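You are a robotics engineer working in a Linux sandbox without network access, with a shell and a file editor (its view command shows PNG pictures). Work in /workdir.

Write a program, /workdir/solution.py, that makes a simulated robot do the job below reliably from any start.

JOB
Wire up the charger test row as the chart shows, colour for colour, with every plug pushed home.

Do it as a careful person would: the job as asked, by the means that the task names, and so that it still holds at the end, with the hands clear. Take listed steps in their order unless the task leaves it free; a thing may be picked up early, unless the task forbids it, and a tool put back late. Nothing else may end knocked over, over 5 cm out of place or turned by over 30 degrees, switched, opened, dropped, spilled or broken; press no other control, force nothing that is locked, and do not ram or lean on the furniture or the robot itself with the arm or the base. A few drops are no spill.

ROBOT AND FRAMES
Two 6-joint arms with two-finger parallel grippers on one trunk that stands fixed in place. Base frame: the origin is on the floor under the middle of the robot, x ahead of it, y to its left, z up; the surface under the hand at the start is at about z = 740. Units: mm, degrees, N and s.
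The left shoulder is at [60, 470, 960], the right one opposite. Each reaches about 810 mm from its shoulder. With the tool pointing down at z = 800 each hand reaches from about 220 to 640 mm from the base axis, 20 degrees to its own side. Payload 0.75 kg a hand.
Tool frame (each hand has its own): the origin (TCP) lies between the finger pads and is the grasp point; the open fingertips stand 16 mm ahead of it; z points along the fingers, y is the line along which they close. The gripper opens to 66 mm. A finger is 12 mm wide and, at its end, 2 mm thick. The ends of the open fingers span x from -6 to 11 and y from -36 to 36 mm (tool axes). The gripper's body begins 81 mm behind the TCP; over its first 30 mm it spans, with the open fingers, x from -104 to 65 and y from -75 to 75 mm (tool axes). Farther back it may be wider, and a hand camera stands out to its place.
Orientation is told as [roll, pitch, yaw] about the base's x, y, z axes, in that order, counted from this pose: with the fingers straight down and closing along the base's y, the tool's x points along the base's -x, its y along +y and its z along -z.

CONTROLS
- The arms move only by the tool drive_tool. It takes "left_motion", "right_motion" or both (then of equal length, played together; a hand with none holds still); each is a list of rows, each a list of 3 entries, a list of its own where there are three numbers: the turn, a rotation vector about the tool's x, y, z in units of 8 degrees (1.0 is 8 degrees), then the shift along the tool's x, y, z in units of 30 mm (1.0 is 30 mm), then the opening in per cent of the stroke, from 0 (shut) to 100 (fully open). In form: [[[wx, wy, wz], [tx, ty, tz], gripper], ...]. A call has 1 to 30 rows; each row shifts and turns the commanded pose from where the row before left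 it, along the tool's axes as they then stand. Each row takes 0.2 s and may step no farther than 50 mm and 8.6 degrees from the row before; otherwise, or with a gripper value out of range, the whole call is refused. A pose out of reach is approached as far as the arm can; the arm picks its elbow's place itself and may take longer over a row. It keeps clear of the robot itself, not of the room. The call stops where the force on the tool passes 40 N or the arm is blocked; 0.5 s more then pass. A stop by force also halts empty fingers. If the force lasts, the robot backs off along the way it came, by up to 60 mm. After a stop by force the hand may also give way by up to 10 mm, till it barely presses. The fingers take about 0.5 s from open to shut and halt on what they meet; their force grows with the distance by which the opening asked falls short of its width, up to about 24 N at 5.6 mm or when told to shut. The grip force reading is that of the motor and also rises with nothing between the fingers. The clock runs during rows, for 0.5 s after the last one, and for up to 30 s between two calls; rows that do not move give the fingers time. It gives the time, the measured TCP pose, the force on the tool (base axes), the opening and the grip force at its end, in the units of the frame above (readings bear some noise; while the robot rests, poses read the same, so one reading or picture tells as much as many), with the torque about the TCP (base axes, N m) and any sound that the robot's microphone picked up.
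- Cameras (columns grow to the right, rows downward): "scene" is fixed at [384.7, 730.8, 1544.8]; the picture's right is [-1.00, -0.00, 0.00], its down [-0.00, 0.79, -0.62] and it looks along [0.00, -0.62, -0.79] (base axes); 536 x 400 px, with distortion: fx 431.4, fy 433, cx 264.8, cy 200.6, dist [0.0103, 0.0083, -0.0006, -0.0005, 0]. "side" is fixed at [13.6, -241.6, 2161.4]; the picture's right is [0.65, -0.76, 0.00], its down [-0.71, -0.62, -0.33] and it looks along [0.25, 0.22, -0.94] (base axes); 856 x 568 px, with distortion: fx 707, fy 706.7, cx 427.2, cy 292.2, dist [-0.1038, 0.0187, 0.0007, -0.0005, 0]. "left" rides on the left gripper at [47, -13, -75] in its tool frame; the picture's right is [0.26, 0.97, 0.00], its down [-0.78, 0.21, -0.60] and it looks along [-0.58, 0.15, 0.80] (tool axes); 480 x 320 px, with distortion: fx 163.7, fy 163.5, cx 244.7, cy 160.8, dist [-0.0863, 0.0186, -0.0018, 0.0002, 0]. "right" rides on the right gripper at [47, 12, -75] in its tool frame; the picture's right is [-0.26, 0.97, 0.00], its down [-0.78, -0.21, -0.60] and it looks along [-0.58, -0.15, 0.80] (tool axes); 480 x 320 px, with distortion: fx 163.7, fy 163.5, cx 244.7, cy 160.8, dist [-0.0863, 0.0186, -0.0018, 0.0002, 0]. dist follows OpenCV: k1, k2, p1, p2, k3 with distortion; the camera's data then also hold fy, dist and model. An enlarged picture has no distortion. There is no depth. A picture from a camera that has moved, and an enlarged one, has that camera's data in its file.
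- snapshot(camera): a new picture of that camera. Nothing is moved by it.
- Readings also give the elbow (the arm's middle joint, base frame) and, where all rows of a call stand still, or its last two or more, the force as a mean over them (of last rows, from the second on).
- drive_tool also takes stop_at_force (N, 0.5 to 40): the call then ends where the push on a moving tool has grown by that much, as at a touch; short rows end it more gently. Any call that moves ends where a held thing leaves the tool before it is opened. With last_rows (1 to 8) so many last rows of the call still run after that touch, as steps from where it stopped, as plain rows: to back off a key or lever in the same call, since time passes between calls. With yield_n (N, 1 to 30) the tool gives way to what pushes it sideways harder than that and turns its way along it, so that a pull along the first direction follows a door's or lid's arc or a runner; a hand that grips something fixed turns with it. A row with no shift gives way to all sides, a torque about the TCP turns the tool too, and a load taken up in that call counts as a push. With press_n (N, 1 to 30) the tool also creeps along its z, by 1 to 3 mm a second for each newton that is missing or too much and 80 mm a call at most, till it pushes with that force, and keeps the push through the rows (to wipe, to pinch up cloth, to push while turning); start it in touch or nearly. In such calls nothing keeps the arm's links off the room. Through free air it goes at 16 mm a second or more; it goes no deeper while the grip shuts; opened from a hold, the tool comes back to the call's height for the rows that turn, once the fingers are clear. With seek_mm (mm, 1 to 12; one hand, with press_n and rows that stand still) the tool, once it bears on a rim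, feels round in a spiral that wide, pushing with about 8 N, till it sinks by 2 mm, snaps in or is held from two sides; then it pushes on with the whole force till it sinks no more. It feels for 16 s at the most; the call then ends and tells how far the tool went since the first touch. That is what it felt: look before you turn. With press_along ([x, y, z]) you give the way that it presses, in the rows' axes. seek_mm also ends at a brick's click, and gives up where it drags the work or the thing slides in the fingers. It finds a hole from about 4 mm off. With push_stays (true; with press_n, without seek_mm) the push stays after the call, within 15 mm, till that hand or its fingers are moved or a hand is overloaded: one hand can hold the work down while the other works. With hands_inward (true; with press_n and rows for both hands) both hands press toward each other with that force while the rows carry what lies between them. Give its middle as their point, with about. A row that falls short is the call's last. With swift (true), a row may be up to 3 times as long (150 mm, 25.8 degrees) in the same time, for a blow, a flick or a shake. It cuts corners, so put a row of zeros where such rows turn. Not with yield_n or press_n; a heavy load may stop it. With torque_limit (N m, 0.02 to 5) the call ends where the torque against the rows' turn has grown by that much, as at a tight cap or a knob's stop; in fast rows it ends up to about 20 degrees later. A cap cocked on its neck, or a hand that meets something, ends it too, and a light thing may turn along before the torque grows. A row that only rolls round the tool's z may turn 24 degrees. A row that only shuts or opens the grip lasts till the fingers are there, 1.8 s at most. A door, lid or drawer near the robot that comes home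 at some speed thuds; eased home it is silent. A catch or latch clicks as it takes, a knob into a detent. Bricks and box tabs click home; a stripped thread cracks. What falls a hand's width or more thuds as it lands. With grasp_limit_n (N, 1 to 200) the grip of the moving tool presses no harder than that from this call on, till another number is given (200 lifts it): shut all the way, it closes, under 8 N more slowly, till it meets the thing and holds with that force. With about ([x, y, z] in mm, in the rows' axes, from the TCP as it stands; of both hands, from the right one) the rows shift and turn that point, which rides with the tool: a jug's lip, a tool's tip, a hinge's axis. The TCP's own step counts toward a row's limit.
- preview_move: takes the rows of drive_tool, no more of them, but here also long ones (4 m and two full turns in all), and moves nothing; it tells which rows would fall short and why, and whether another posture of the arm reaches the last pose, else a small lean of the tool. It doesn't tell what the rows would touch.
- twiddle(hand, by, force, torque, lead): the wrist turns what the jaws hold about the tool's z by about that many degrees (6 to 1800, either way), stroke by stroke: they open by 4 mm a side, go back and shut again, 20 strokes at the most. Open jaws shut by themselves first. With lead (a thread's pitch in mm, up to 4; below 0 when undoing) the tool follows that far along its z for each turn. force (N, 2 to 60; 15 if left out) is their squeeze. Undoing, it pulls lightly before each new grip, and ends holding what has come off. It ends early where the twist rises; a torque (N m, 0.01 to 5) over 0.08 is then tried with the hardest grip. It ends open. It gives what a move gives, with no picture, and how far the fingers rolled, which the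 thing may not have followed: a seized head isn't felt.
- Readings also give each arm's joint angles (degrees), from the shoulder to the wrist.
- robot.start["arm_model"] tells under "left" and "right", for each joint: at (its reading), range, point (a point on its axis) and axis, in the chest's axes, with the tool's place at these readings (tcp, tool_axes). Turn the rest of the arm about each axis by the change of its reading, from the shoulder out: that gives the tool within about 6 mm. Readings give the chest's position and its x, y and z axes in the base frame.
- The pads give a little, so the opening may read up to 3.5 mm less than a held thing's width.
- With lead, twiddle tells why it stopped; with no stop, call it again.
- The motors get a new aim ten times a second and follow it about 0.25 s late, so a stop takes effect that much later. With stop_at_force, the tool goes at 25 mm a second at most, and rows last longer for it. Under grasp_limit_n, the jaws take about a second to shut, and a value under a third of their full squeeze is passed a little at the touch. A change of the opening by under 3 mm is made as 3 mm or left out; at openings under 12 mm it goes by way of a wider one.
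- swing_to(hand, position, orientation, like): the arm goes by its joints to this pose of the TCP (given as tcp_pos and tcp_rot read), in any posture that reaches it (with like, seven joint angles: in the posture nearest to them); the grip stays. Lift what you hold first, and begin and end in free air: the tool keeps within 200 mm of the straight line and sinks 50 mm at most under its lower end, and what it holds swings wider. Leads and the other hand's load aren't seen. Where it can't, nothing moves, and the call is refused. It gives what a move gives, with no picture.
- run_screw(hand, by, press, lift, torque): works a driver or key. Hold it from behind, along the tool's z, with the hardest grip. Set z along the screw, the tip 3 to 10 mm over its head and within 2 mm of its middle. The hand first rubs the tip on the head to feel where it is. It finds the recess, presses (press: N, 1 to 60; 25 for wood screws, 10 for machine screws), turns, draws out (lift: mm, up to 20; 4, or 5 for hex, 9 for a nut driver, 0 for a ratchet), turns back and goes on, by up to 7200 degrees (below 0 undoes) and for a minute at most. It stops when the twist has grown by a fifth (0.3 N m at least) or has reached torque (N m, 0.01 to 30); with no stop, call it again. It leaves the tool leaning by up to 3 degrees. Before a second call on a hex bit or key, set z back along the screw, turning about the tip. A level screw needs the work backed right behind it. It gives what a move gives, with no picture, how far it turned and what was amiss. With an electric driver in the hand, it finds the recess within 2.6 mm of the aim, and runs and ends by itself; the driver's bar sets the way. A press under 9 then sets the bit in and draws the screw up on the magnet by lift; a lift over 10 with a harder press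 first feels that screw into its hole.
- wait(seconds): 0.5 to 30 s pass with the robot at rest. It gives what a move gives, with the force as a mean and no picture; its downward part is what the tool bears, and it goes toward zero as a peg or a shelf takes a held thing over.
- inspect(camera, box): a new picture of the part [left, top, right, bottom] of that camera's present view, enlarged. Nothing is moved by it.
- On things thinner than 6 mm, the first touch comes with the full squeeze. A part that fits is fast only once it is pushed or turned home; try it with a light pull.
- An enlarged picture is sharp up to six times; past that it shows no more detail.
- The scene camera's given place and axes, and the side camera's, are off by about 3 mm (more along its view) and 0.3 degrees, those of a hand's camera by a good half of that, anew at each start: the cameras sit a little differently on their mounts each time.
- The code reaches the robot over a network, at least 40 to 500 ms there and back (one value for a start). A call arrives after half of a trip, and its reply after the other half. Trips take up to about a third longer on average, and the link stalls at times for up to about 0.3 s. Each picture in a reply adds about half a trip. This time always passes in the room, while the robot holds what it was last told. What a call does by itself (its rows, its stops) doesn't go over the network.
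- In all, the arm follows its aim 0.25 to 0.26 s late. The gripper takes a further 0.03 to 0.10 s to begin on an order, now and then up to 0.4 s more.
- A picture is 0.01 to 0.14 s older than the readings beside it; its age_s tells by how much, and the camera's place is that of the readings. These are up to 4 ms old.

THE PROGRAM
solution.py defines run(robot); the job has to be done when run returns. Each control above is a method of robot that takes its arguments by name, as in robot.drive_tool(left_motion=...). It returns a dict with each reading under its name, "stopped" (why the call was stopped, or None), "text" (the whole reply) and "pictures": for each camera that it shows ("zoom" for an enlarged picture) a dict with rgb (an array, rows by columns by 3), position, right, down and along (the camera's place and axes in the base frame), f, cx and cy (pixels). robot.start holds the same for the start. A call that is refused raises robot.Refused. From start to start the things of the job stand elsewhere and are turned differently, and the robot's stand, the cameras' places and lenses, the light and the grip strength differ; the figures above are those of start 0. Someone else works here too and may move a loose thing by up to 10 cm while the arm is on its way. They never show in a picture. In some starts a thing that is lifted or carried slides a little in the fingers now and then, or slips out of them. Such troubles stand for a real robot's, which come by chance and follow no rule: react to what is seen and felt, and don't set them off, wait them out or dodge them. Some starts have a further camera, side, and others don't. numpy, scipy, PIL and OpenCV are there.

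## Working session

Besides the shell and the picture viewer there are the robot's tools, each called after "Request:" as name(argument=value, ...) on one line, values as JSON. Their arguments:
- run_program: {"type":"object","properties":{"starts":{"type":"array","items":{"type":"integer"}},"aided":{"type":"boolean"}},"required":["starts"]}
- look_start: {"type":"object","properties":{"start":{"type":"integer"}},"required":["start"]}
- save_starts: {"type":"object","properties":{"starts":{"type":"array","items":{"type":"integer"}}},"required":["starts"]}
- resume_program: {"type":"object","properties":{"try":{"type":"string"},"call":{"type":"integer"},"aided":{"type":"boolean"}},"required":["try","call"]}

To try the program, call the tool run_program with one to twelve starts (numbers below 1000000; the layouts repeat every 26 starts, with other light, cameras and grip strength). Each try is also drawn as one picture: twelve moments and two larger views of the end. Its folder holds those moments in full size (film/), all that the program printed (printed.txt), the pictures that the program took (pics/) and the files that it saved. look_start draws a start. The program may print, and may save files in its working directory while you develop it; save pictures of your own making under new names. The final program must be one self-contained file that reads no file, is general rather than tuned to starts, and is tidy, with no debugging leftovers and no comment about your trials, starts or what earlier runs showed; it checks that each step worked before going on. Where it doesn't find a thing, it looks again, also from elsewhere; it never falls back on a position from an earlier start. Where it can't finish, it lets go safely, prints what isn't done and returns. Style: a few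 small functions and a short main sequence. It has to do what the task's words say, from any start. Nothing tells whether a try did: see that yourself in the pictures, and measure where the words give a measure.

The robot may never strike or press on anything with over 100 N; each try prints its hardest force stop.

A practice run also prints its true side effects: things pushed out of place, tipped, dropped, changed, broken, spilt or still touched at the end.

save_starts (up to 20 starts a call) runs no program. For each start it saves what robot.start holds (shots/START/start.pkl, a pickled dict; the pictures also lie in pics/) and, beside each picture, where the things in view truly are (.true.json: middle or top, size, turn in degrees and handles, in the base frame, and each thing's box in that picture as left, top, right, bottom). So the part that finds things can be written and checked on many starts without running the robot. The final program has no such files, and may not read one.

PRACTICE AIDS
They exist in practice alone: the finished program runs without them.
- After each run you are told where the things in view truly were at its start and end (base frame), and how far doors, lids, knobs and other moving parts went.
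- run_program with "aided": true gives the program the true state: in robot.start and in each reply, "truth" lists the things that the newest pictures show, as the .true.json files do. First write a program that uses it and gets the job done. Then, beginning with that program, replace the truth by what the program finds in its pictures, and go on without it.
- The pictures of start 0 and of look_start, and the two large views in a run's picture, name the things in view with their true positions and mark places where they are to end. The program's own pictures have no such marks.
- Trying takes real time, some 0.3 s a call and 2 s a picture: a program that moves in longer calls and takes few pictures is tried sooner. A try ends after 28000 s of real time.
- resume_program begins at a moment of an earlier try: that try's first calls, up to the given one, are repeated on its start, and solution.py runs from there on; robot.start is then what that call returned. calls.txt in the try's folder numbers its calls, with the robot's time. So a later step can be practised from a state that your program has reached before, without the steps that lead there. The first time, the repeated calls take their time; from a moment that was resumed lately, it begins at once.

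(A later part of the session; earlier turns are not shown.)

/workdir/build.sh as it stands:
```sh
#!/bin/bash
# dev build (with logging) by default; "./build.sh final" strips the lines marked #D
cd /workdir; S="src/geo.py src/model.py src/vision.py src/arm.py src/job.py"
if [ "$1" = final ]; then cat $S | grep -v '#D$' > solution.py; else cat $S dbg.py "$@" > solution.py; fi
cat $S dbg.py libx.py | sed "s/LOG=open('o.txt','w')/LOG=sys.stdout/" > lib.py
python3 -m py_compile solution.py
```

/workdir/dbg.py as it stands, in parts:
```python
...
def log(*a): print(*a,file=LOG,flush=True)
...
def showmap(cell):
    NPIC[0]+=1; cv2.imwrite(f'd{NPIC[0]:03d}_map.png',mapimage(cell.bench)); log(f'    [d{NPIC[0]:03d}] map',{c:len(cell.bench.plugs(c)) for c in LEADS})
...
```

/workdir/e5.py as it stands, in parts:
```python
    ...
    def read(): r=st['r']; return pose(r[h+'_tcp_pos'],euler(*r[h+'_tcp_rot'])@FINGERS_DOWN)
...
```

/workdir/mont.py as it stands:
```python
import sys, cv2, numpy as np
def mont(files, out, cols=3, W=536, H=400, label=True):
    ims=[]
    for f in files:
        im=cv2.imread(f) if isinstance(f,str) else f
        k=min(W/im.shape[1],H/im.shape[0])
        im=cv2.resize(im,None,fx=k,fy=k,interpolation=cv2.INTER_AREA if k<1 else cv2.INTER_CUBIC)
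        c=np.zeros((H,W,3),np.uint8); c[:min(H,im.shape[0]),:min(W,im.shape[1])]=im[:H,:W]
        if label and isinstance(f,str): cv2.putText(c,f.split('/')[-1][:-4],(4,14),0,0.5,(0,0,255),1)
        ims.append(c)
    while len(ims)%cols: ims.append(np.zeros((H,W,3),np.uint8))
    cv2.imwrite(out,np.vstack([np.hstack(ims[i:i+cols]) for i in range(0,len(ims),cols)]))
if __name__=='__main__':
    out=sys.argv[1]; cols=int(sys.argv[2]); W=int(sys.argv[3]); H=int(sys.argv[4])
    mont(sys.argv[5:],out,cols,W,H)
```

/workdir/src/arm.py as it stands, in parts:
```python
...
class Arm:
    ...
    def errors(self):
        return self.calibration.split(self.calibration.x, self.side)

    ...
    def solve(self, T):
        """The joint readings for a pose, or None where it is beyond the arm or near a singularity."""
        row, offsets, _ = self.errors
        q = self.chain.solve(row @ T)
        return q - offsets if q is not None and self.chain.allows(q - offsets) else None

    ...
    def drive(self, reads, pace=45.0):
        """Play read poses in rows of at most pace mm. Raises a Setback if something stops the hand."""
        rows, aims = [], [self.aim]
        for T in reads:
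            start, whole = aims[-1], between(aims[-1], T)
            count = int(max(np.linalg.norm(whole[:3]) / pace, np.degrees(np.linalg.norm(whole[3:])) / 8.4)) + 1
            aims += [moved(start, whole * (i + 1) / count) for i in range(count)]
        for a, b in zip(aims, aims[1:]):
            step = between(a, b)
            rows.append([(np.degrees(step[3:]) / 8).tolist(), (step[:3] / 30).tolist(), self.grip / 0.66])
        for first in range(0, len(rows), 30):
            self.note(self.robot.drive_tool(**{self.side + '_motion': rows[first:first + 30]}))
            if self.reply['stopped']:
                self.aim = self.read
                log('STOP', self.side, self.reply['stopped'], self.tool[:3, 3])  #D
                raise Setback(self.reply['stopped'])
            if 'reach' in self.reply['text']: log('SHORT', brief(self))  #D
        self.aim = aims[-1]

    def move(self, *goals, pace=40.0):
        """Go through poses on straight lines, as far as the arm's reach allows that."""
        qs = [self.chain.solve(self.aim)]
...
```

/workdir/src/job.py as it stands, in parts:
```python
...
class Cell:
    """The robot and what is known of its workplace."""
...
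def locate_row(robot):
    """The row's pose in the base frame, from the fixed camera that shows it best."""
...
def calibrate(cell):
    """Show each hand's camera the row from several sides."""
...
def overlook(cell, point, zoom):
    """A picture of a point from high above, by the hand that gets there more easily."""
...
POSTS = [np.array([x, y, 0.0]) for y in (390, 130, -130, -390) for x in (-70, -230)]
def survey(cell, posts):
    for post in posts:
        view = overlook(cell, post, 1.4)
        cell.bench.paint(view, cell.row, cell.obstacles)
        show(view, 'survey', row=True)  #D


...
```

View /tmp/m.png

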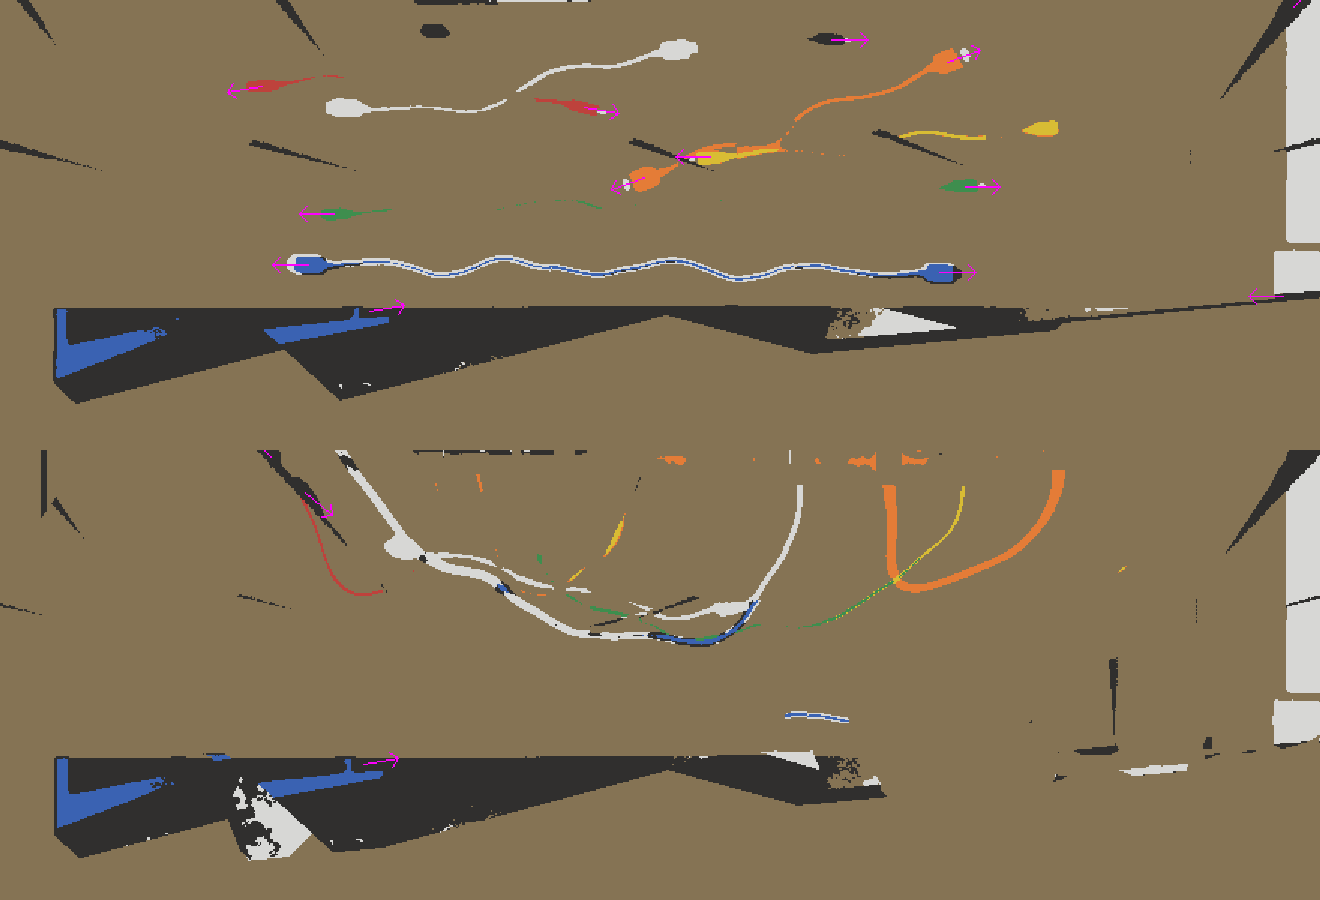

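View /tmp/s.png

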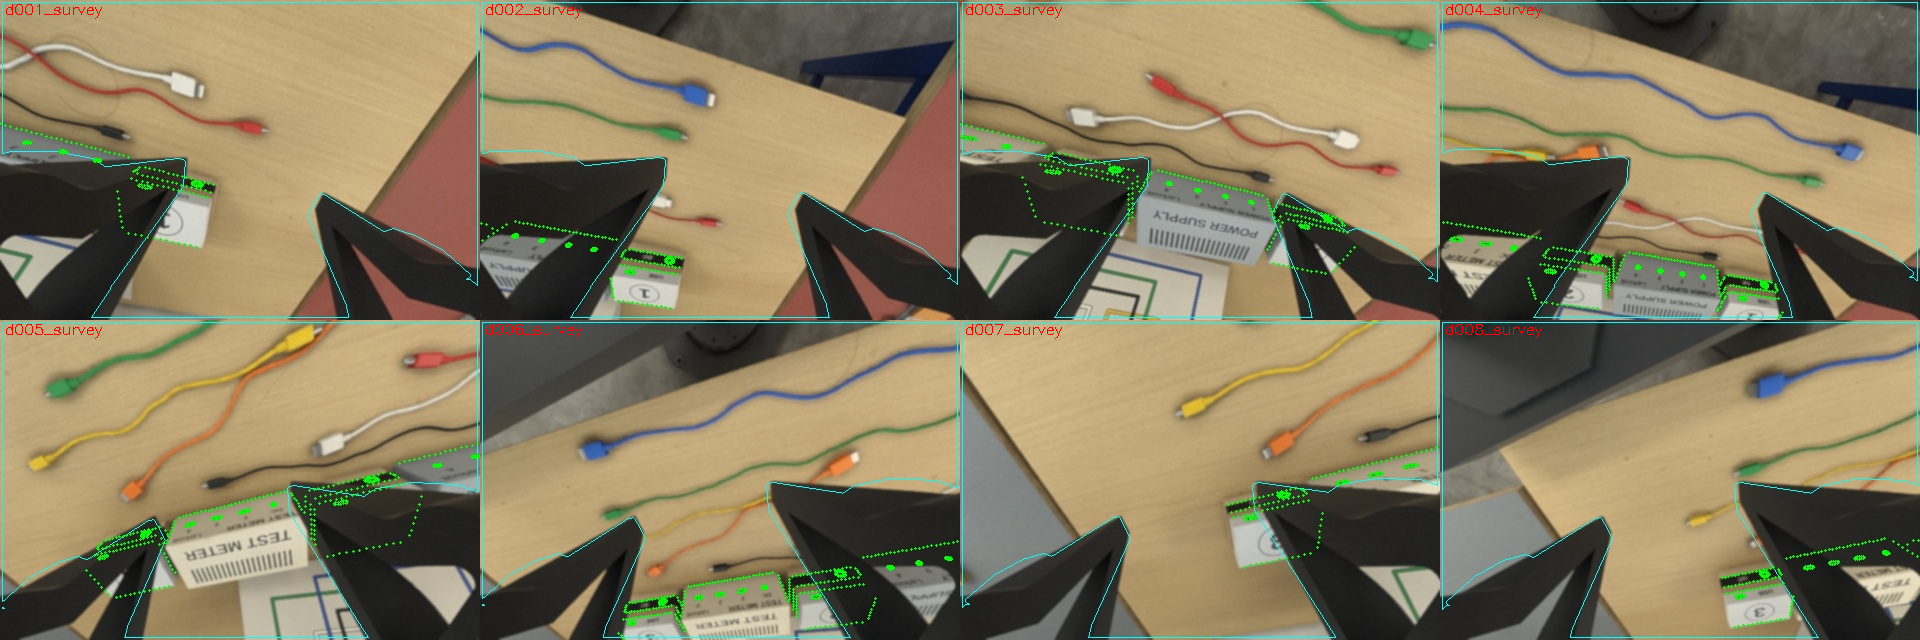

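```bash
cd /workdir/runs/014_start25 && awk '/JOB yellow \(0.0, 27.0, 28.0\) \[-100.8/{f=1} f{print} /STOP/{if(f){n++; if(n==2) exit}}' o.txt | cut -c1-150 | grep -v '\[d'; echo ......; awk '/JOB red \(0.0, 346/{f=1} f{print} /HOME/{if(f) exit}' o.txt | cut -c1-150 | tail -22
```

```text
JOB yellow (0.0, 27.0, 28.0) [-100.8   21.8    6. ] [  0.   0. -40.] insert left 0.81 try 1 t 840.7 732.7
  sight yellow [-101.1   19.3    3.1] [ -0.7   4.3 -43.2] 49 0.96 moved [-0.36 -0.96 -2.88]
  plan insert left 0.81 [  0. -25.   0.] clutter 0.00033757716
  sight yellow [-99.8  18.8   2. ] [  2.1   0.4 -43.2] 46 0.92 moved [ 1.3  -0.49 -2.02]
  lowered [ 1.12  0.29 -0.15] [-1.24  0.15 -3.34]
  opening 10.9
  held yellow [-0.9  1.1 14.3] [-179.8  -24.2  179.5] 21 0.81 moved [ 0.77 -0.4  -0.78  0.03 -1.15  0.45]
  insert cost 0.5403844824366355 roll -12
  cal (325, 0.78) [ 50.1  42.8  66.5 -10.4  45.2  46.2]
    g [-27.07  -1.89  -3.38] [-0.27  0.2  -1.26] [-12.7, 13.6, 4.2] 
    g [-23.55  -1.24  -4.38] [-0.69  0.29 -1.56] [-12.8, 15.1, 3.9] 
    g [-19.68  -0.84  -3.9 ] [-1.47  0.68 -2.48] [-13.4, 16.6, 3.0] 
    g [-16.44  -0.94  -5.08] [-2.28  1.37 -2.75] [-9.0, 10.8, 5.4] 
  held yellow [-0.8  0.8 14.5] [-179.9  -24.3 -179.5] 21 0.88 moved [ 0.01 -0.26 -0.2   0.22  0.08 -0.87]
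  socket 18 0.9 [ 0.47 -1.04 -0.13]
    g [-12.77  -2.31  -4.65] [-2.3   0.96 -2.12] [4.4, -6.4, -4.9] 
    g [-11.62  -0.88  -4.14] [-1.87  1.33 -1.61] [9.3, -11.3, -6.0] 
    g [-10.36   1.51  -3.95] [-1.6   0.82 -0.9 ] [2.5, -2.5, -4.5] 
    g [-8.6  -0.33 -0.95] [-1.57  0.39 -0.93] [-4.9, 5.8, 3.4] 
    g [-6.69 -0.75  0.77] [-1.54  0.63 -1.67] [-14.4, 14.2, 3.6] 
    g [-4.24  0.22  0.92] [-2.12  0.68 -2.23] [-14.6, 16.9, 3.1] 
    g [-3.15  0.37  1.15] [-2.01  0.8  -2.61] [-7.9, 7.3, 4.1] 
    g [-2.06  0.69  0.16] [-1.99  0.45 -2.69] [-14.0, 14.9, 4.2] 
    g [-1.19  0.01  0.81] [-2.2   0.45 -3.18] [-13.2, 14.2, 3.5] 
    g [ 0.36  0.31 -0.13] [-2.11  0.35 -2.88] [-14.7, 16.4, 5.1] 
    g [ 1.02  0.12 -0.21] [-1.92  0.14 -2.87] [-14.0, 14.7, 2.7] 
    g [ 3.34 -0.49  0.46] [-2.29  0.71 -3.25] [-16.2, 15.9, 3.5] 
    g [ 3.6  -0.6  -1.18] [-2.4   1.19 -3.15] [-4.4, 3.6, 6.4] 
    g [ 3.91 -0.72 -1.54] [-1.64  1.29 -2.37] [-7.7, 5.6, 7.2] 
    g [ 5.1  -0.42 -0.79] [-1.54  1.4  -2.07] [-2.2, 0.4, -5.0] 
  entered [ 5.1  -0.42 -0.79] 0.6551405371049766
    g [ 5.6  -0.19 -0.96] [-0.64  0.26 -1.67] [-17.7, 16.1, 3.8] 
    g [ 5.76 -0.07 -0.94] [ 0.6   0.18 -1.01] [-17.1, 15.8, 2.9] 
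    g [ 5.9  -0.18 -1.01] [ 1.1   0.8  -1.57] [-23.8, 21.6, 5.5] 
    g [ 6.06 -0.17 -1.04] [ 1.98  1.1  -1.04] [-25.2, 24.2, 6.5] 
    g [ 7.2   0.01 -1.08] [ 1.9   1.93 -1.37] [-23.8, 22.7, 5.2] 
    g [ 7.67 -0.09 -1.05] [ 2.33  1.85 -1.21] [-22.4, 20.7, 5.7] 
    g [ 8.34 -0.44 -1.15] [ 2.89  2.46 -1.11] [-28.2, 25.9, 7.6] 
STOP left stopped in row 1 (left hand): the force on the tool passed its limit at 40 N (the readings are from after the stop); the commanded pose is n
    g [-26.58   0.29  -8.57] [ 1.35 -0.57  2.72] [0.2, 0.9, -6.5] 
    g [-23.    -1.98  -3.5 ] [ 0.77 -0.01  1.88] [-2.3, 1.4, -6.8] 
    g [-19.32  -1.42  -0.67] [ 0.44 -0.6  -0.82] [-10.8, 11.1, 1.0] 
    g [-16.07  -2.14   1.8 ] [-0.14  1.2  -6.14] [-14.3, 15.0, 4.0] 
  held yellow [-0.8  0.9 14.6] [-179.8  -24.3 -179.9] 22 0.92 moved [ 0.05  0.04 -0.12 -0.02  0.06  0.37]
  socket 23 0.96 [ 0.74 -0.67 -0.36]
    g [-11.93  -0.97  -1.92] [-0.57  1.29 -6.73] [-14.4, 15.7, 3.2] 
    g [-9.33 -1.94 -2.2 ] [-0.77  2.   -6.7 ] [-14.8, 15.6, 3.4] 
    g [-5.6  -0.15  0.92] [-1.66  2.49 -7.76] [-3.7, 3.9, -2.9] 
    g [-4.39  0.12  0.08] [-1.15  1.64 -7.36] [-13.4, 15.0, 3.5] 
    g [-3.18  0.98  0.06] [-1.17  1.09 -7.25] [-8.2, 8.1, 4.6] 
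    g [-3.03  1.02 -0.06] [-0.74  0.63 -7.25] [-10.9, 10.2, 3.9] 
    g [-1.91  1.02 -0.05] [-0.85  0.2  -7.35] [-15.5, 16.1, 3.5] 
    g [-1.66 -0.47  0.1 ] [-0.9   0.63 -7.6 ] [-12.1, 15.2, 3.0] 
    g [-1.28 -0.14 -0.39] [-0.35  0.79 -7.41] [-4.9, 5.5, 3.9] 
    g [-0.9   0.19 -0.79] [ 0.21  0.73 -6.94] [-13.8, 16.0, 3.0] 
    g [-0.5   0.17 -0.45] [ 0.7   0.8  -6.81] [-13.2, 13.5, 3.5] 
    g [ 0.7  -0.01  0.02] [ 0.8   0.71 -6.77] [-13.5, 15.7, 2.4] 
    g [ 3.39 -0.06  1.24] [ 0.29  0.55 -7.14] [-0.6, 0.3, 3.0] 
    g [ 4.11  0.01 -0.6 ] [ 0.63  0.58 -6.96] [-15.4, 16.0, 2.3] 
    g [ 4.09  0.21 -2.  ] [ 0.84  0.6  -6.47] [-10.2, 9.2, 5.7] 
    g [ 3.89  0.66 -1.46] [ 0.68  1.12 -6.56] [-3.4, 1.4, -2.8] 
    g [ 6.22  0.3  -2.08] [ 0.38  0.41 -5.61] [-24.4, 23.2, 6.2] 
  entered [ 6.22  0.3  -2.08] 1.276530027417111
    g [ 6.33  0.53 -2.03] [ 1.35  0.55 -4.43] [-12.3, 9.6, 6.7] 
    g [ 6.46  0.37 -2.11] [ 2.46  0.53 -3.34] [-21.9, 21.0, 5.6] 
    g [ 7.91  0.24 -1.95] [ 1.84  1.92 -3.13] [-24.8, 25.1, 5.1] 
    g [ 8.18  0.26 -1.97] [ 2.31  1.97 -2.32] [-10.8, 8.0, 5.8] 
    g [ 8.5   0.12 -2.1 ] [ 3.58  1.78 -1.07] [-24.4, 23.6, 4.7] 
    g [ 8.91  0.52 -2.31] [4.66 1.78 0.51] [-25.4, 23.0, 6.2] 
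STOP left stopped in row 2 (left hand): the force on the tool passed its limit at 40 N (the readings are from after the stop); the commanded pose is n
......
    g [-4.02  0.28  0.54] [-4.51 -0.36 -5.21] [-3.9, 2.5, -4.9] 
    g [-1.95 -0.98 -0.25] [-4.46 -0.31 -4.98] [-13.5, 4.9, 2.9] 
    g [-1.96 -0.84 -0.25] [-4.3   0.05 -4.88] [-7.1, 1.8, 3.8] 
    g [-1.44  0.71 -0.04] [-4.14  0.43 -4.78] [-7.6, 2.8, 2.9] 
    g [-1.14 -0.28 -0.17] [-3.71  0.24 -4.68] [-12.4, 4.6, 4.8] 
    g [ 0.11 -0.98  0.26] [-3.76  0.39 -4.88] [-10.1, 2.0, 3.6] 
    g [ 1.69 -0.16  0.49] [-3.93  0.3  -5.21] [-13.7, 2.8, 2.0] 
    g [ 2.99  0.77 -0.86] [-3.96  0.1  -4.95] [-14.2, 4.4, 2.5] 
    g [ 3.47  0.81 -0.93] [-3.59 -0.14 -4.61] [-9.8, 5.3, 4.0] 
    g [ 4.41  0.63 -0.92] [-3.47 -0.33 -4.32] [-17.1, 7.1, 3.4] 
    g [ 4.69  0.76 -0.97] [-3.27 -0.5  -4.03] [-16.7, 6.5, 3.1] 
    g [ 5.2   0.98 -0.95] [-2.75 -0.79 -3.47] [-15.1, 6.5, 5.1] 
  entered [ 5.2   0.98 -0.95] 1.3898211529055167
    g [ 5.45  0.87 -0.92] [-1.72 -0.57 -3.44] [-14.0, 6.1, 5.1] 
    g [ 5.44  0.93 -1.02] [-0.64 -0.73 -3.06] [-23.6, 9.3, 6.7] 
    g [ 5.81  0.95 -1.  ] [ 0.05 -1.23 -3.05] [-24.0, 9.2, 6.4] 
    g [ 7.42  0.87 -1.11] [-0.26 -1.2  -2.81] [-23.3, 9.3, 6.6] 
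    g [ 7.95  1.1  -1.22] [-0.67 -0.89 -2.81] [-25.7, 9.1, 7.4] 
    g [ 8.24  0.97 -1.24] [ 0.06 -1.39 -2.65] [-21.8, 8.8, 9.5] 
    g [ 8.61  0.92 -1.45] [ 0.78 -1.47 -2.38] [-29.4, 9.6, 8.5] 
    g [12.36  0.95 -1.05] [-0.66 -1.57 -1.53] [-20.5, 7.6, 4.1] snap
HOME red (0.0, 346.0, 28.0)
```

```bash
cd /workdir/runs/014_start25 && sed -n '200,204p' calls.txt | cut -c1-600; ls pics | head -5; ls pics | wc -l; du -sh . ; df -h /workdir | tail -1; ls /workdir; cat /workdir/libx.py
```

```text
200 372.4 s drive_tool
201 373.6 s drive_tool
202 375.6 s drive_tool
203 378.0 s drive_tool
204 378.6 s inspect
000_left.json
000_left.png
000_right.json
000_right.png
000_scene.json
346
44M	.
/dev/vda        252G  1.8G   80G   3% /
D.pkl
F.pkl
P.pkl
__pycache__
a1.py
an8.py
an8b.py
an9.py
ba.py
base.py
build.sh
cal1.py
dbg.py
e1.py
e2.py
e3.py
e4.py
e5.py
e6.py
e7.py
e8.py
e9.py
lib.py
libx.py
m.png
m_scene0.png
m_scene12.png
m_scene18.png
m_scene24.png
m_scene6.png
mont.py
old
ortho.py
pics
plot.py
reach.py
rows.pkl
rowv.py
runs
shots
solution.py
src
start0
t1.py
trk.py
def undist(p):
    K=np.array([[p['f'],0,p['cx']],[0,p.get('fy',p['f']),p['cy']],[0,0,1]]); K2=K.copy(); K2[1,1]=p['f']
    q=dict(p); q['rgb']=cv2.undistort(p['rgb'],K,np.array(p['dist'],float),None,K2); return q
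import json
def true_row(s):
    r=pickle.load(open('/workdir/rows.pkl','rb'))[s]; return pose(np.mean([k[1] for k in r],0),euler(0,0,np.mean([k[2] for k in r])))
def true_plugs(s):
    seen={}
    for c in ('side','scene','left','right'):
        T=json.load(open(f'/workdir/shots/{s}/pics/000_{c}.true.json')); T=T['things'] if isinstance(T,dict) else T
        for t in T:
            if t['name'].endswith('plug'): seen[(t['name'],tuple(t['centre']))]=t
    return list(seen.values())
```

```bash
cd /workdir && ls runs/014_start25/pics | sed -n '9,14p'; cat runs/014_start25/pics/$(ls runs/014_start25/pics | sed -n '9p'); python3 -c "
import pickle,numpy as np
np.set_printoptions(precision=2,suppress=True)
for s in range(26):
    st=pickle.load(open(f'shots/{s}/start.pkl','rb')); p=st['pictures']['scene']; print(s,np.array(p['position']).round(),np.array(p['along']),round(p['f']),p['rgb'].shape, 'side' in st['pictures'], round(st['pictures']['left']['f']))
"; cat t1.py
```

```text
001_zoom.json
001_zoom.png
006_zoom.json
006_zoom.png
009_zoom.json
009_zoom.png
{"position": [423.6, 744.1, 1448.6], "right": [-1.0, -0.0077, 0.0], "down": [-0.0055, 0.7154, -0.6987], "along": [0.0054, -0.6987, -0.7154], "f": 464.0, "cx": 266.2, "cy": 198.2, "age_s": 0.056}0 [ 385.  731. 1545.] [ 0.   -0.62 -0.79] 431 (400, 536, 3) True 164
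1 [ 454. -728. 1506.] [-0.11  0.7  -0.71] 363 (400, 536, 3) True 164
2 [ 316.  774. 1463.] [ 0.05 -0.7  -0.71] 430 (400, 536, 3) True 164
3 [  -7. -899. 1140.] [ 0.42  0.85 -0.31] 480 (400, 536, 3) True 164
4 [ 231.  813. 1403.] [ 0.25 -0.76 -0.6 ] 463 (400, 536, 3) True 164
5 [ 488. 1127. 1687.] [-0.07 -0.73 -0.68] 529 (400, 536, 3) True 164
6 [ 220.  730. 1462.] [ 0.21 -0.72 -0.66] 478 (400, 536, 3) True 164
7 [ 106. -888. 1085.] [ 0.34  0.9  -0.26] 494 (400, 536, 3) True 164
8 [ 310.  803. 1463.] [ 0.09 -0.72 -0.68] 440 (400, 536, 3) True 164
9 [ 632.  861. 1451.] [-0.24 -0.68 -0.69] 433 (400, 536, 3) True 164
10 [ 232.  332. 1848.] [ 0.08 -0.19 -0.98] 377 (400, 536, 3) True 164
11 [ 307. 1018. 1074.] [ 0.07 -0.97 -0.24] 484 (400, 536, 3) True 164
12 [  93. 1152. 1567.] [ 0.29 -0.78 -0.56] 529 (400, 536, 3) True 164
13 [ -11. -815. 1307.] [ 0.36  0.75 -0.55] 478 (400, 536, 3) True 164
14 [ 238. -645. 1509.] [ 0.2   0.69 -0.69] 381 (400, 536, 3) True 164
15 [ 553.  480. 1696.] [-0.19 -0.44 -0.88] 471 (400, 536, 3) True 164
16 [  -3. -880. 1397.] [ 0.32  0.73 -0.6 ] 468 (400, 536, 3) True 164
17 [ 329.  794. 1486.] [ 0.06 -0.72 -0.7 ] 437 (400, 536, 3) True 164
18 [ 590.  637. 1478.] [-0.3  -0.59 -0.75] 458 (400, 536, 3) True 164
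19 [ 568.  503. 1710.] [-0.2  -0.43 -0.88] 442 (400, 536, 3) True 164
20 [ 265.  639. 1498.] [ 0.09 -0.68 -0.73] 470 (400, 536, 3) True 164
21 [ 245.  689. 1631.] [ 0.11 -0.56 -0.82] 464 (400, 536, 3) True 164
22 [  58.  798. 1406.] [ 0.45 -0.65 -0.62] 442 (400, 536, 3) True 164
23 [ 366.  755. 1451.] [ 0.05 -0.72 -0.69] 410 (400, 536, 3) True 164
24 [ 651.  642. 1593.] [-0.28 -0.53 -0.8 ] 447 (400, 536, 3) True 164
25 [ 424.  744. 1449.] [ 0.01 -0.7  -0.72] 466 (400, 536, 3) True 164
from lib import *
class R: pass
for s in map(int,sys.argv[1:]):
    r=R(); r.start=pickle.load(open(f'shots/{s}/start.pkl','rb')); cell=Cell(r,true_row(s)); t0=time.time()
    out=[]
    for c in LEADS:
        for k in CHART[c]:
            w=cheapest(insertions(cell,c,k)); out.append(f"{w.arm.side[0]}{-rpyof(inverse(w.held)@pose(axes=FINGERS_DOWN))[1]:.0f}/{best_roll(cell,w.arm,w.held,c,k)[1]}:{w.cost:.1f}" if w.kind else 'NONE')
    print(s,cell.row[:2,3].round(),' '.join(out),round(time.time()-t0,1))
    out=[]
    for t in true_plugs(s):
        p=inverse(cell.row)@pose(t['centre'],euler(0,0,t['yaw']+90)); c=t['name'][:-5]; k=CHART[c][0 if p[1,0]>0 else 1]; w=plan(cell,c,p,k)
        out.append(f"{c[:3]}({p[0,3]:.0f}):{w.kind and w.kind[0]}{w.cost:.1f}")
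    print('     ',' '.join(out),round(time.time()-t0,1))
```

```bash
cd /workdir && python3 mont.py /tmp/s.png 4 480 320 runs/014_start25/d0{16,17,18,19,20,38,39,40,41,33,60,61,92}_*.jpg runs/014_start25/end_scene.jpg runs/014_start25/d024*.jpg runs/014_start25/d079*.jpg
```

```text
(no output)
```

View /tmp/s.png

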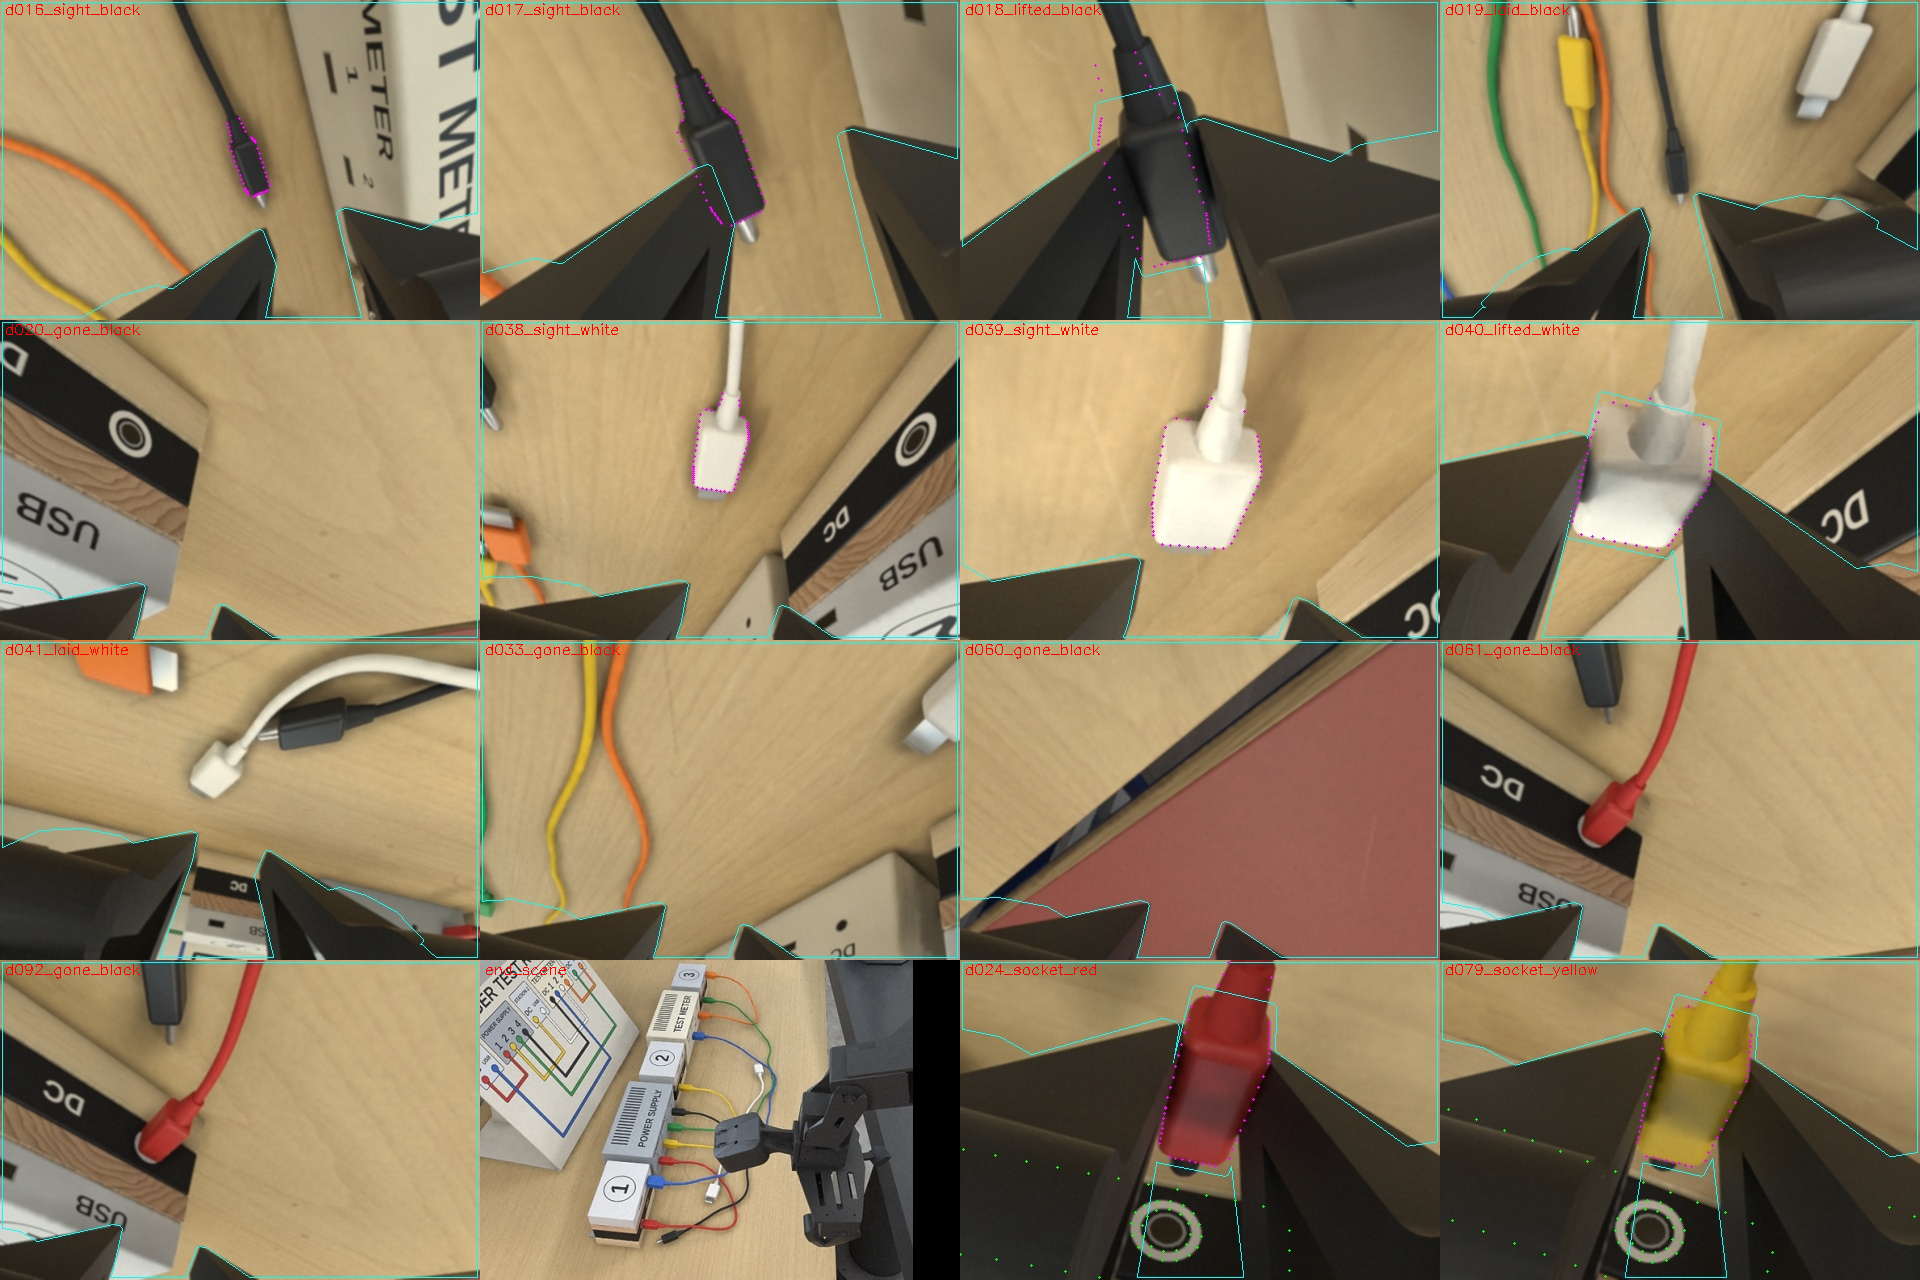

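```bash
cd /workdir && cp -r src old/src2 && cat >> dbg.py <<'EOF'


REC={'views':[], 'drives':[], 'n':0}
def record(robot):
    for name in ('drive_tool','inspect','snapshot','wait','preview_move','swing_to'):
        def wrap(f):
            def g(*a,**k):
                REC['n']+=1
                return f(*a,**k)
            return g
        try: setattr(robot,name,wrap(getattr(robot,name)))
        except Exception as e: log('norec',name,e)
def rec_view(arm,view,tag):
    REC['views'].append(dict(n=REC['n'],side=arm.side,pose=view.pose,gains=view.gains,opening=arm.opening,camera=arm.camera,row=arm.errors[0],tag=tag,tool=arm.tool))
def rec_drive(arm):
    r=arm.reply; s=arm.side
    REC['drives'].append((s,arm.chain.solve(arm.aim),arm.joints,r[s+'_ft_force'],r[s+'_moment'],r['time'],arm.opening))
def rec_save():
    pickle.dump(REC,open('rec.pkl','wb'))
EOF
python3 - <<'EOF'
import re
p='/workdir/src/arm.py'; s=open(p).read()
s=s.replace("""        self.aim = aims[-1]

    def move""","""        self.aim = aims[-1]
        rec_drive(self)  #D

    def move""")
open(p,'w').write(s)
p='/workdir/src/job.py'; s=open(p).read()
s=s.replace("view = overlook(cell, post, 1.4)\n","view = overlook(cell, post, 1.9)\n        rec_view(cell.active, view, ('survey', post))  #D\n")
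open(p,'w').write(s)
EOF
cat > e10.py <<'EOF'

def run(robot):
    record(robot)
    cell = Cell(robot, locate_row(robot))
    calibrate(cell)
    survey(cell, POSTS)
    showmap(cell); rec_save(); log('real', time.time()-T0)
EOF
./build.sh e10.py
```

```text
(no output)
```

Request:
run_program(starts=[27,29,33,37,40,46])

```text
start 27: the program ran to its end; ended at 79 s after 39 calls; force stops 0; side effects: none; picture: runs/015_start27/film.png
truly, at the start (base frame, mm): red lead middle [395.0, 172.0, 743.0]; red plug middle [397.0, 336.0, 746.0], turned 3.0 degrees; red plug middle [384.0, 9.0, 746.0], turned 176.0 degrees; yellow lead middle [303.0, -255.0, 743.0]; yellow plug middle [324.0, -88.0, 746.0], turned -13.0 degrees; yellow plug middle [288.0, -423.0, 746.0], turned 174.0 degrees; green lead middle [268.0, -107.0, 742.0]; green plug middle [281.0, 208.0, 746.0], turned -2.0 degrees; green plug middle [256.0, -423.0, 746.0], turned 178.0 degrees; black lead middle [355.0, 34.0, 743.0]; black plug middle [361.0, 231.0, 747.0], turned 6.0 degrees; black plug middle [344.0, -164.0, 746.0], turned 179.0 degrees; blue lead middle [320.0, 33.0, 742.0]; blue plug middle [318.0, 348.0, 746.0], turned 0.0 degrees; blue plug middle [323.0, -282.0, 746.0], turned -180.0 degrees; white lead middle [387.0, 244.0, 743.0]
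truly, at the end (base frame, mm): red lead middle [395.0, 172.0, 743.0]; red plug middle [397.0, 336.0, 746.0], turned 3.0 degrees; red plug middle [384.0, 9.0, 746.0], turned 176.0 degrees; yellow lead middle [303.0, -255.0, 743.0]; yellow plug middle [324.0, -88.0, 746.0], turned -13.0 degrees; yellow plug middle [288.0, -423.0, 746.0], turned 174.0 degrees; green lead middle [268.0, -107.0, 742.0]; green plug middle [281.0, 208.0, 746.0], turned -2.0 degrees; green plug middle [256.0, -423.0, 746.0], turned 178.0 degrees; black lead middle [355.0, 34.0, 743.0]; black plug middle [361.0, 231.0, 747.0], turned 6.0 degrees; black plug middle [344.0, -164.0, 746.0], turned 179.0 degrees; blue lead middle [320.0, 33.0, 742.0]; blue plug middle [318.0, 348.0, 746.0], turned 0.0 degrees; blue plug middle [323.0, -282.0, 746.0], turned -180.0 degrees; white lead middle [387.0, 244.0, 743.0]

start 29: the program ran to its end; ended at 64 s after 39 calls; force stops 0; side effects: none; picture: runs/015_start29/film.png
truly, at the start (base frame, mm): red lead middle [480.0, 178.0, 743.0]; red plug middle [457.0, 340.0, 746.0], turned 8.0 degrees; red plug middle [501.0, 17.0, 746.0], turned -172.0 degrees; yellow lead middle [353.0, -262.0, 743.0]; yellow plug middle [364.0, -94.0, 746.0], turned -4.0 degrees; yellow plug middle [343.0, -430.0, 746.0], turned 176.0 degrees; green lead middle [336.0, -100.0, 743.0]; green plug middle [367.0, 212.0, 746.0], turned -5.0 degrees; green plug middle [303.0, -412.0, 746.0], turned 175.0 degrees; black lead middle [432.0, -46.0, 743.0]; black plug middle [414.0, 151.0, 746.0], turned 6.0 degrees; black plug middle [452.0, -243.0, 746.0], turned -172.0 degrees; blue lead middle [340.0, 11.0, 745.0]; blue plug middle [354.0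, 325.0, 746.0], turned -3.0 degrees; blue plug middle [319.0, -302.0, 750.0], turned 174.0 degrees; white lead middle [391.0, 166.0, 743.0]
truly, at the end (base frame, mm): red lead middle [480.0, 178.0, 743.0]; red plug middle [501.0, 17.0, 746.0], turned -172.0 degrees; yellow lead middle [353.0, -262.0, 743.0]; yellow plug middle [364.0, -94.0, 746.0], turned -4.0 degrees; yellow plug middle [343.0, -430.0, 746.0], turned 176.0 degrees; green lead middle [336.0, -100.0, 743.0]; green plug middle [367.0, 212.0, 746.0], turned -5.0 degrees; green plug middle [303.0, -412.0, 746.0], turned 175.0 degrees; black lead middle [432.0, -46.0, 743.0]; black plug middle [414.0, 151.0, 746.0], turned 6.0 degrees; black plug middle [452.0, -243.0, 746.0], turned -172.0 degrees; blue lead middle [340.0, 11.0, 745.0]; blue plug middle [354.0, 325.0, 746.0], turned -3.0 degrees; blue plug middle [319.0, -302.0, 750.0], turned 174.0 degrees; white lead middle [391.0, 166.0, 743.0]; white plug middle [407.0, 333.0, 746.0], turned -9.0 degrees

start 33: the program ran to its end; ended at 71 s after 38 calls; force stops 0; side effects: none; picture: runs/015_start33/film.png
truly, at the start (base frame, mm): red lead middle [543.0, 336.0, 743.0]; red plug middle [610.0, 484.0, 746.0], turned -29.0 degrees; red plug middle [485.0, 183.0, 746.0], turned 158.0 degrees; yellow lead middle [396.0, -243.0, 743.0]; yellow plug middle [479.0, -97.0, 746.0], turned -31.0 degrees; yellow plug middle [317.0, -391.0, 746.0], turned 151.0 degrees; green lead middle [383.0, 33.0, 743.0]; green plug middle [455.0, 333.0, 746.0], turned 0.0 degrees; green plug middle [307.0, -268.0, 746.0], turned 174.0 degrees; black lead middle [416.0, 74.0, 743.0]; black plug middle [440.0, 270.0, 746.0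], turned -10.0 degrees; black plug middle [400.0, -124.0, 746.0], turned 178.0 degrees; blue lead middle [337.0, 99.0, 743.0]; blue plug middle [319.0, 412.0, 746.0], turned 5.0 degrees; blue plug middle [374.0, -212.0, 746.0], turned -172.0 degrees; white lead middle [393.0, 318.0, 743.0]
truly, at the end (base frame, mm): red lead middle [543.0, 336.0, 743.0]; red plug middle [610.0, 484.0, 746.0], turned -29.0 degrees; red plug middle [485.0, 183.0, 746.0], turned 158.0 degrees; yellow lead middle [396.0, -243.0, 743.0]; yellow plug middle [479.0, -97.0, 746.0], turned -31.0 degrees; yellow plug middle [317.0, -391.0, 746.0], turned 151.0 degrees; green lead middle [383.0, 33.0, 743.0]; green plug middle [455.0, 333.0, 746.0], turned 0.0 degrees; green plug middle [307.0, -268.0, 746.0], turned 174.0 degrees; black lead middle [416.0, 74.0, 743.0]; black plug middle [440.0, 270.0, 746.0], turned -10.0 degrees; black plug middle [400.0, -124.0, 746.0], turned 178.0 degrees; blue lead middle [337.0, 99.0, 743.0]; blue plug middle [319.0, 412.0, 746.0], turned 5.0 degrees; blue plug middle [374.0, -212.0, 746.0], turned -172.0 degrees; white lead middle [393.0, 318.0, 743.0]

start 37: the program ran to its end; ended at 63 s after 38 calls; force stops 0; side effects: none; picture: runs/015_start37/film.png
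truly, at the start (base frame, mm): red lead middle [475.0, 325.0, 744.0]; red plug middle [519.0, 482.0, 746.0], turned -16.0 degrees; red plug middle [424.0, 171.0, 747.0], turned 159.0 degrees; yellow lead middle [326.0, -187.0, 743.0]; yellow plug middle [323.0, -19.0, 746.0], turned 1.0 degrees; yellow plug middle [329.0, -355.0, 746.0], turned -179.0 degrees; green lead middle [310.0, 2.0, 742.0]; green plug middle [370.0, 312.0, 746.0], turned -11.0 degrees; green plug middle [250.0, -308.0, 746.0], turned 169.0 degrees; black lead middle [358.0, -14.0, 743.0]; black plug middle [369.0, 185.0, 746.0], turned -3.0 degrees; black plug middle [347.0, -212.0, 746.0], turned 177.0 degrees; blue lead middle [225.0, 46.0, 742.0]; blue plug middle [268.0, 359.0, 746.0], turned -8.0 degrees; blue plug middle [182.0, -266.0, 746.0], turned 172.0 degrees; white lead middle [441.0, 228.0, 743.0]
truly, at the end (base frame, mm): red lead middle [475.0, 325.0, 744.0]; red plug middle [519.0, 482.0, 746.0], turned -16.0 degrees; red plug middle [424.0, 171.0, 747.0], turned 159.0 degrees; yellow lead middle [326.0, -187.0, 743.0]; yellow plug middle [323.0, -19.0, 746.0], turned 1.0 degrees; yellow plug middle [329.0, -355.0, 746.0], turned -179.0 degrees; green lead middle [310.0, 2.0, 742.0]; green plug middle [370.0, 312.0, 746.0], turned -11.0 degrees; green plug middle [250.0, -308.0, 746.0], turned 169.0 degrees; black lead middle [358.0, -14.0, 743.0]; black plug middle [369.0, 185.0, 746.0], turned -3.0 degrees; black plug middle [347.0, -212.0, 746.0], turned 177.0 degrees; blue lead middle [225.0, 46.0, 742.0]; blue plug middle [268.0, 359.0, 746.0], turned -8.0 degrees; blue plug middle [182.0, -266.0, 746.0], turned 172.0 degrees; white lead middle [441.0, 228.0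, 743.0]

start 40: the program ran to its end; ended at 68 s after 38 calls; force stops 0; side effects: none; picture: runs/015_start40/film.png
truly, at the start (base frame, mm): red lead middle [536.0, 357.0, 743.0]; red plug middle [573.0, 516.0, 746.0], turned -13.0 degrees; red plug middle [499.0, 198.0, 746.0], turned 167.0 degrees; yellow lead middle [417.0, -156.0, 743.0]; yellow plug middle [411.0, 12.0, 746.0], turned -6.0 degrees; yellow plug middle [433.0, -323.0, 746.0], turned -177.0 degrees; green lead middle [367.0, 43.0, 742.0]; green plug middle [396.0, 357.0, 746.0], turned -5.0 degrees; green plug middle [338.0, -272.0, 746.0], turned 175.0 degrees; black lead middle [448.0, 144.0, 743.0]; black plug middle [469.0, 341.0, 746.0], turned -5.0 degrees; black plug middle [429.0, -53.0, 746.0], turned 176.0 degrees; blue lead middle [356.0, 200.0, 742.0]; blue plug middle [406.0, 511.0, 746.0], turned -9.0 degrees; blue plug middle [306.0, -112.0, 746.0], turned 171.0 degrees; white lead middle [455.0, 309.0, 743.0]
truly, at the end (base frame, mm): red lead middle [536.0, 357.0, 743.0]; red plug middle [573.0, 516.0, 746.0], turned -13.0 degrees; red plug middle [499.0, 198.0, 746.0], turned 167.0 degrees; yellow lead middle [417.0, -156.0, 743.0]; yellow plug middle [411.0, 12.0, 746.0], turned -6.0 degrees; yellow plug middle [433.0, -323.0, 746.0], turned -177.0 degrees; green lead middle [367.0, 43.0, 742.0]; green plug middle [396.0, 357.0, 746.0], turned -5.0 degrees; green plug middle [338.0, -272.0, 746.0], turned 175.0 degrees; black lead middle [448.0, 144.0, 743.0]; black plug middle [469.0, 341.0, 746.0], turned -5.0 degrees; black plug middle [429.0, -53.0, 746.0], turned 176.0 degrees; blue lead middle [356.0, 200.0, 742.0]; blue plug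 middle [406.0, 511.0, 746.0], turned -9.0 degrees; blue plug middle [306.0, -112.0, 746.0], turned 171.0 degrees; white lead middle [455.0, 309.0, 743.0]

start 46: the program ran to its end; ended at 83 s after 38 calls; force stops 0; side effects: none; picture: runs/015_start46/film.png
truly, at the start (base frame, mm): red lead middle [491.0, 114.0, 743.0]; red plug middle [532.0, 272.0, 746.0], turned -15.0 degrees; red plug middle [450.0, -44.0, 746.0], turned 165.0 degrees; yellow lead middle [335.0, -321.0, 743.0]; yellow plug middle [331.0, -153.0, 746.0], turned 4.0 degrees; yellow plug middle [322.0, -488.0, 746.0], turned 172.0 degrees; green lead middle [375.0, -251.0, 742.0]; green plug middle [348.0, 63.0, 746.0], turned 5.0 degrees; green plug middle [403.0, -565.0, 746.0], turned -175.0 degrees; black lead middle [413.0, -26.0, 743.0]; black plug middle [444.0, 170.0, 746.0], turned -9.0 degrees; black plug middle [393.0, -223.0, 746.0], turned 179.0 degrees; blue lead middle [289.0, -45.0, 742.0]; blue plug middle [312.0, 269.0, 746.0], turned -4.0 degrees; blue plug middle [267.0, -360.0, 746.0], turned 176.0 degrees; white lead middle [365.0, 80.0, 743.0]
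truly, at the end (base frame, mm): red lead middle [491.0, 114.0, 743.0]; red plug middle [532.0, 272.0, 746.0], turned -15.0 degrees; red plug middle [450.0, -44.0, 746.0], turned 165.0 degrees; yellow lead middle [335.0, -321.0, 743.0]; yellow plug middle [331.0, -153.0, 746.0], turned 4.0 degrees; yellow plug middle [322.0, -488.0, 746.0], turned 172.0 degrees; green lead middle [375.0, -251.0, 742.0]; green plug middle [348.0, 63.0, 746.0], turned 5.0 degrees; green plug middle [403.0, -565.0, 746.0], turned -175.0 degrees; black lead middle [413.0, -26.0, 743.0]; black plug middle [444.0, 170.0, 746.0], turned -9.0 degrees; black plug middle [393.0, -223.0, 746.0], turned 179.0 degrees; blue lead middle [289.0, -45.0, 742.0]; blue plug middle [312.0, 269.0, 746.0], turned -4.0 degrees; blue plug middle [267.0, -360.0, 746.0], turned 176.0 degrees; white lead middle [365.0, 80.0, 743.0]
```

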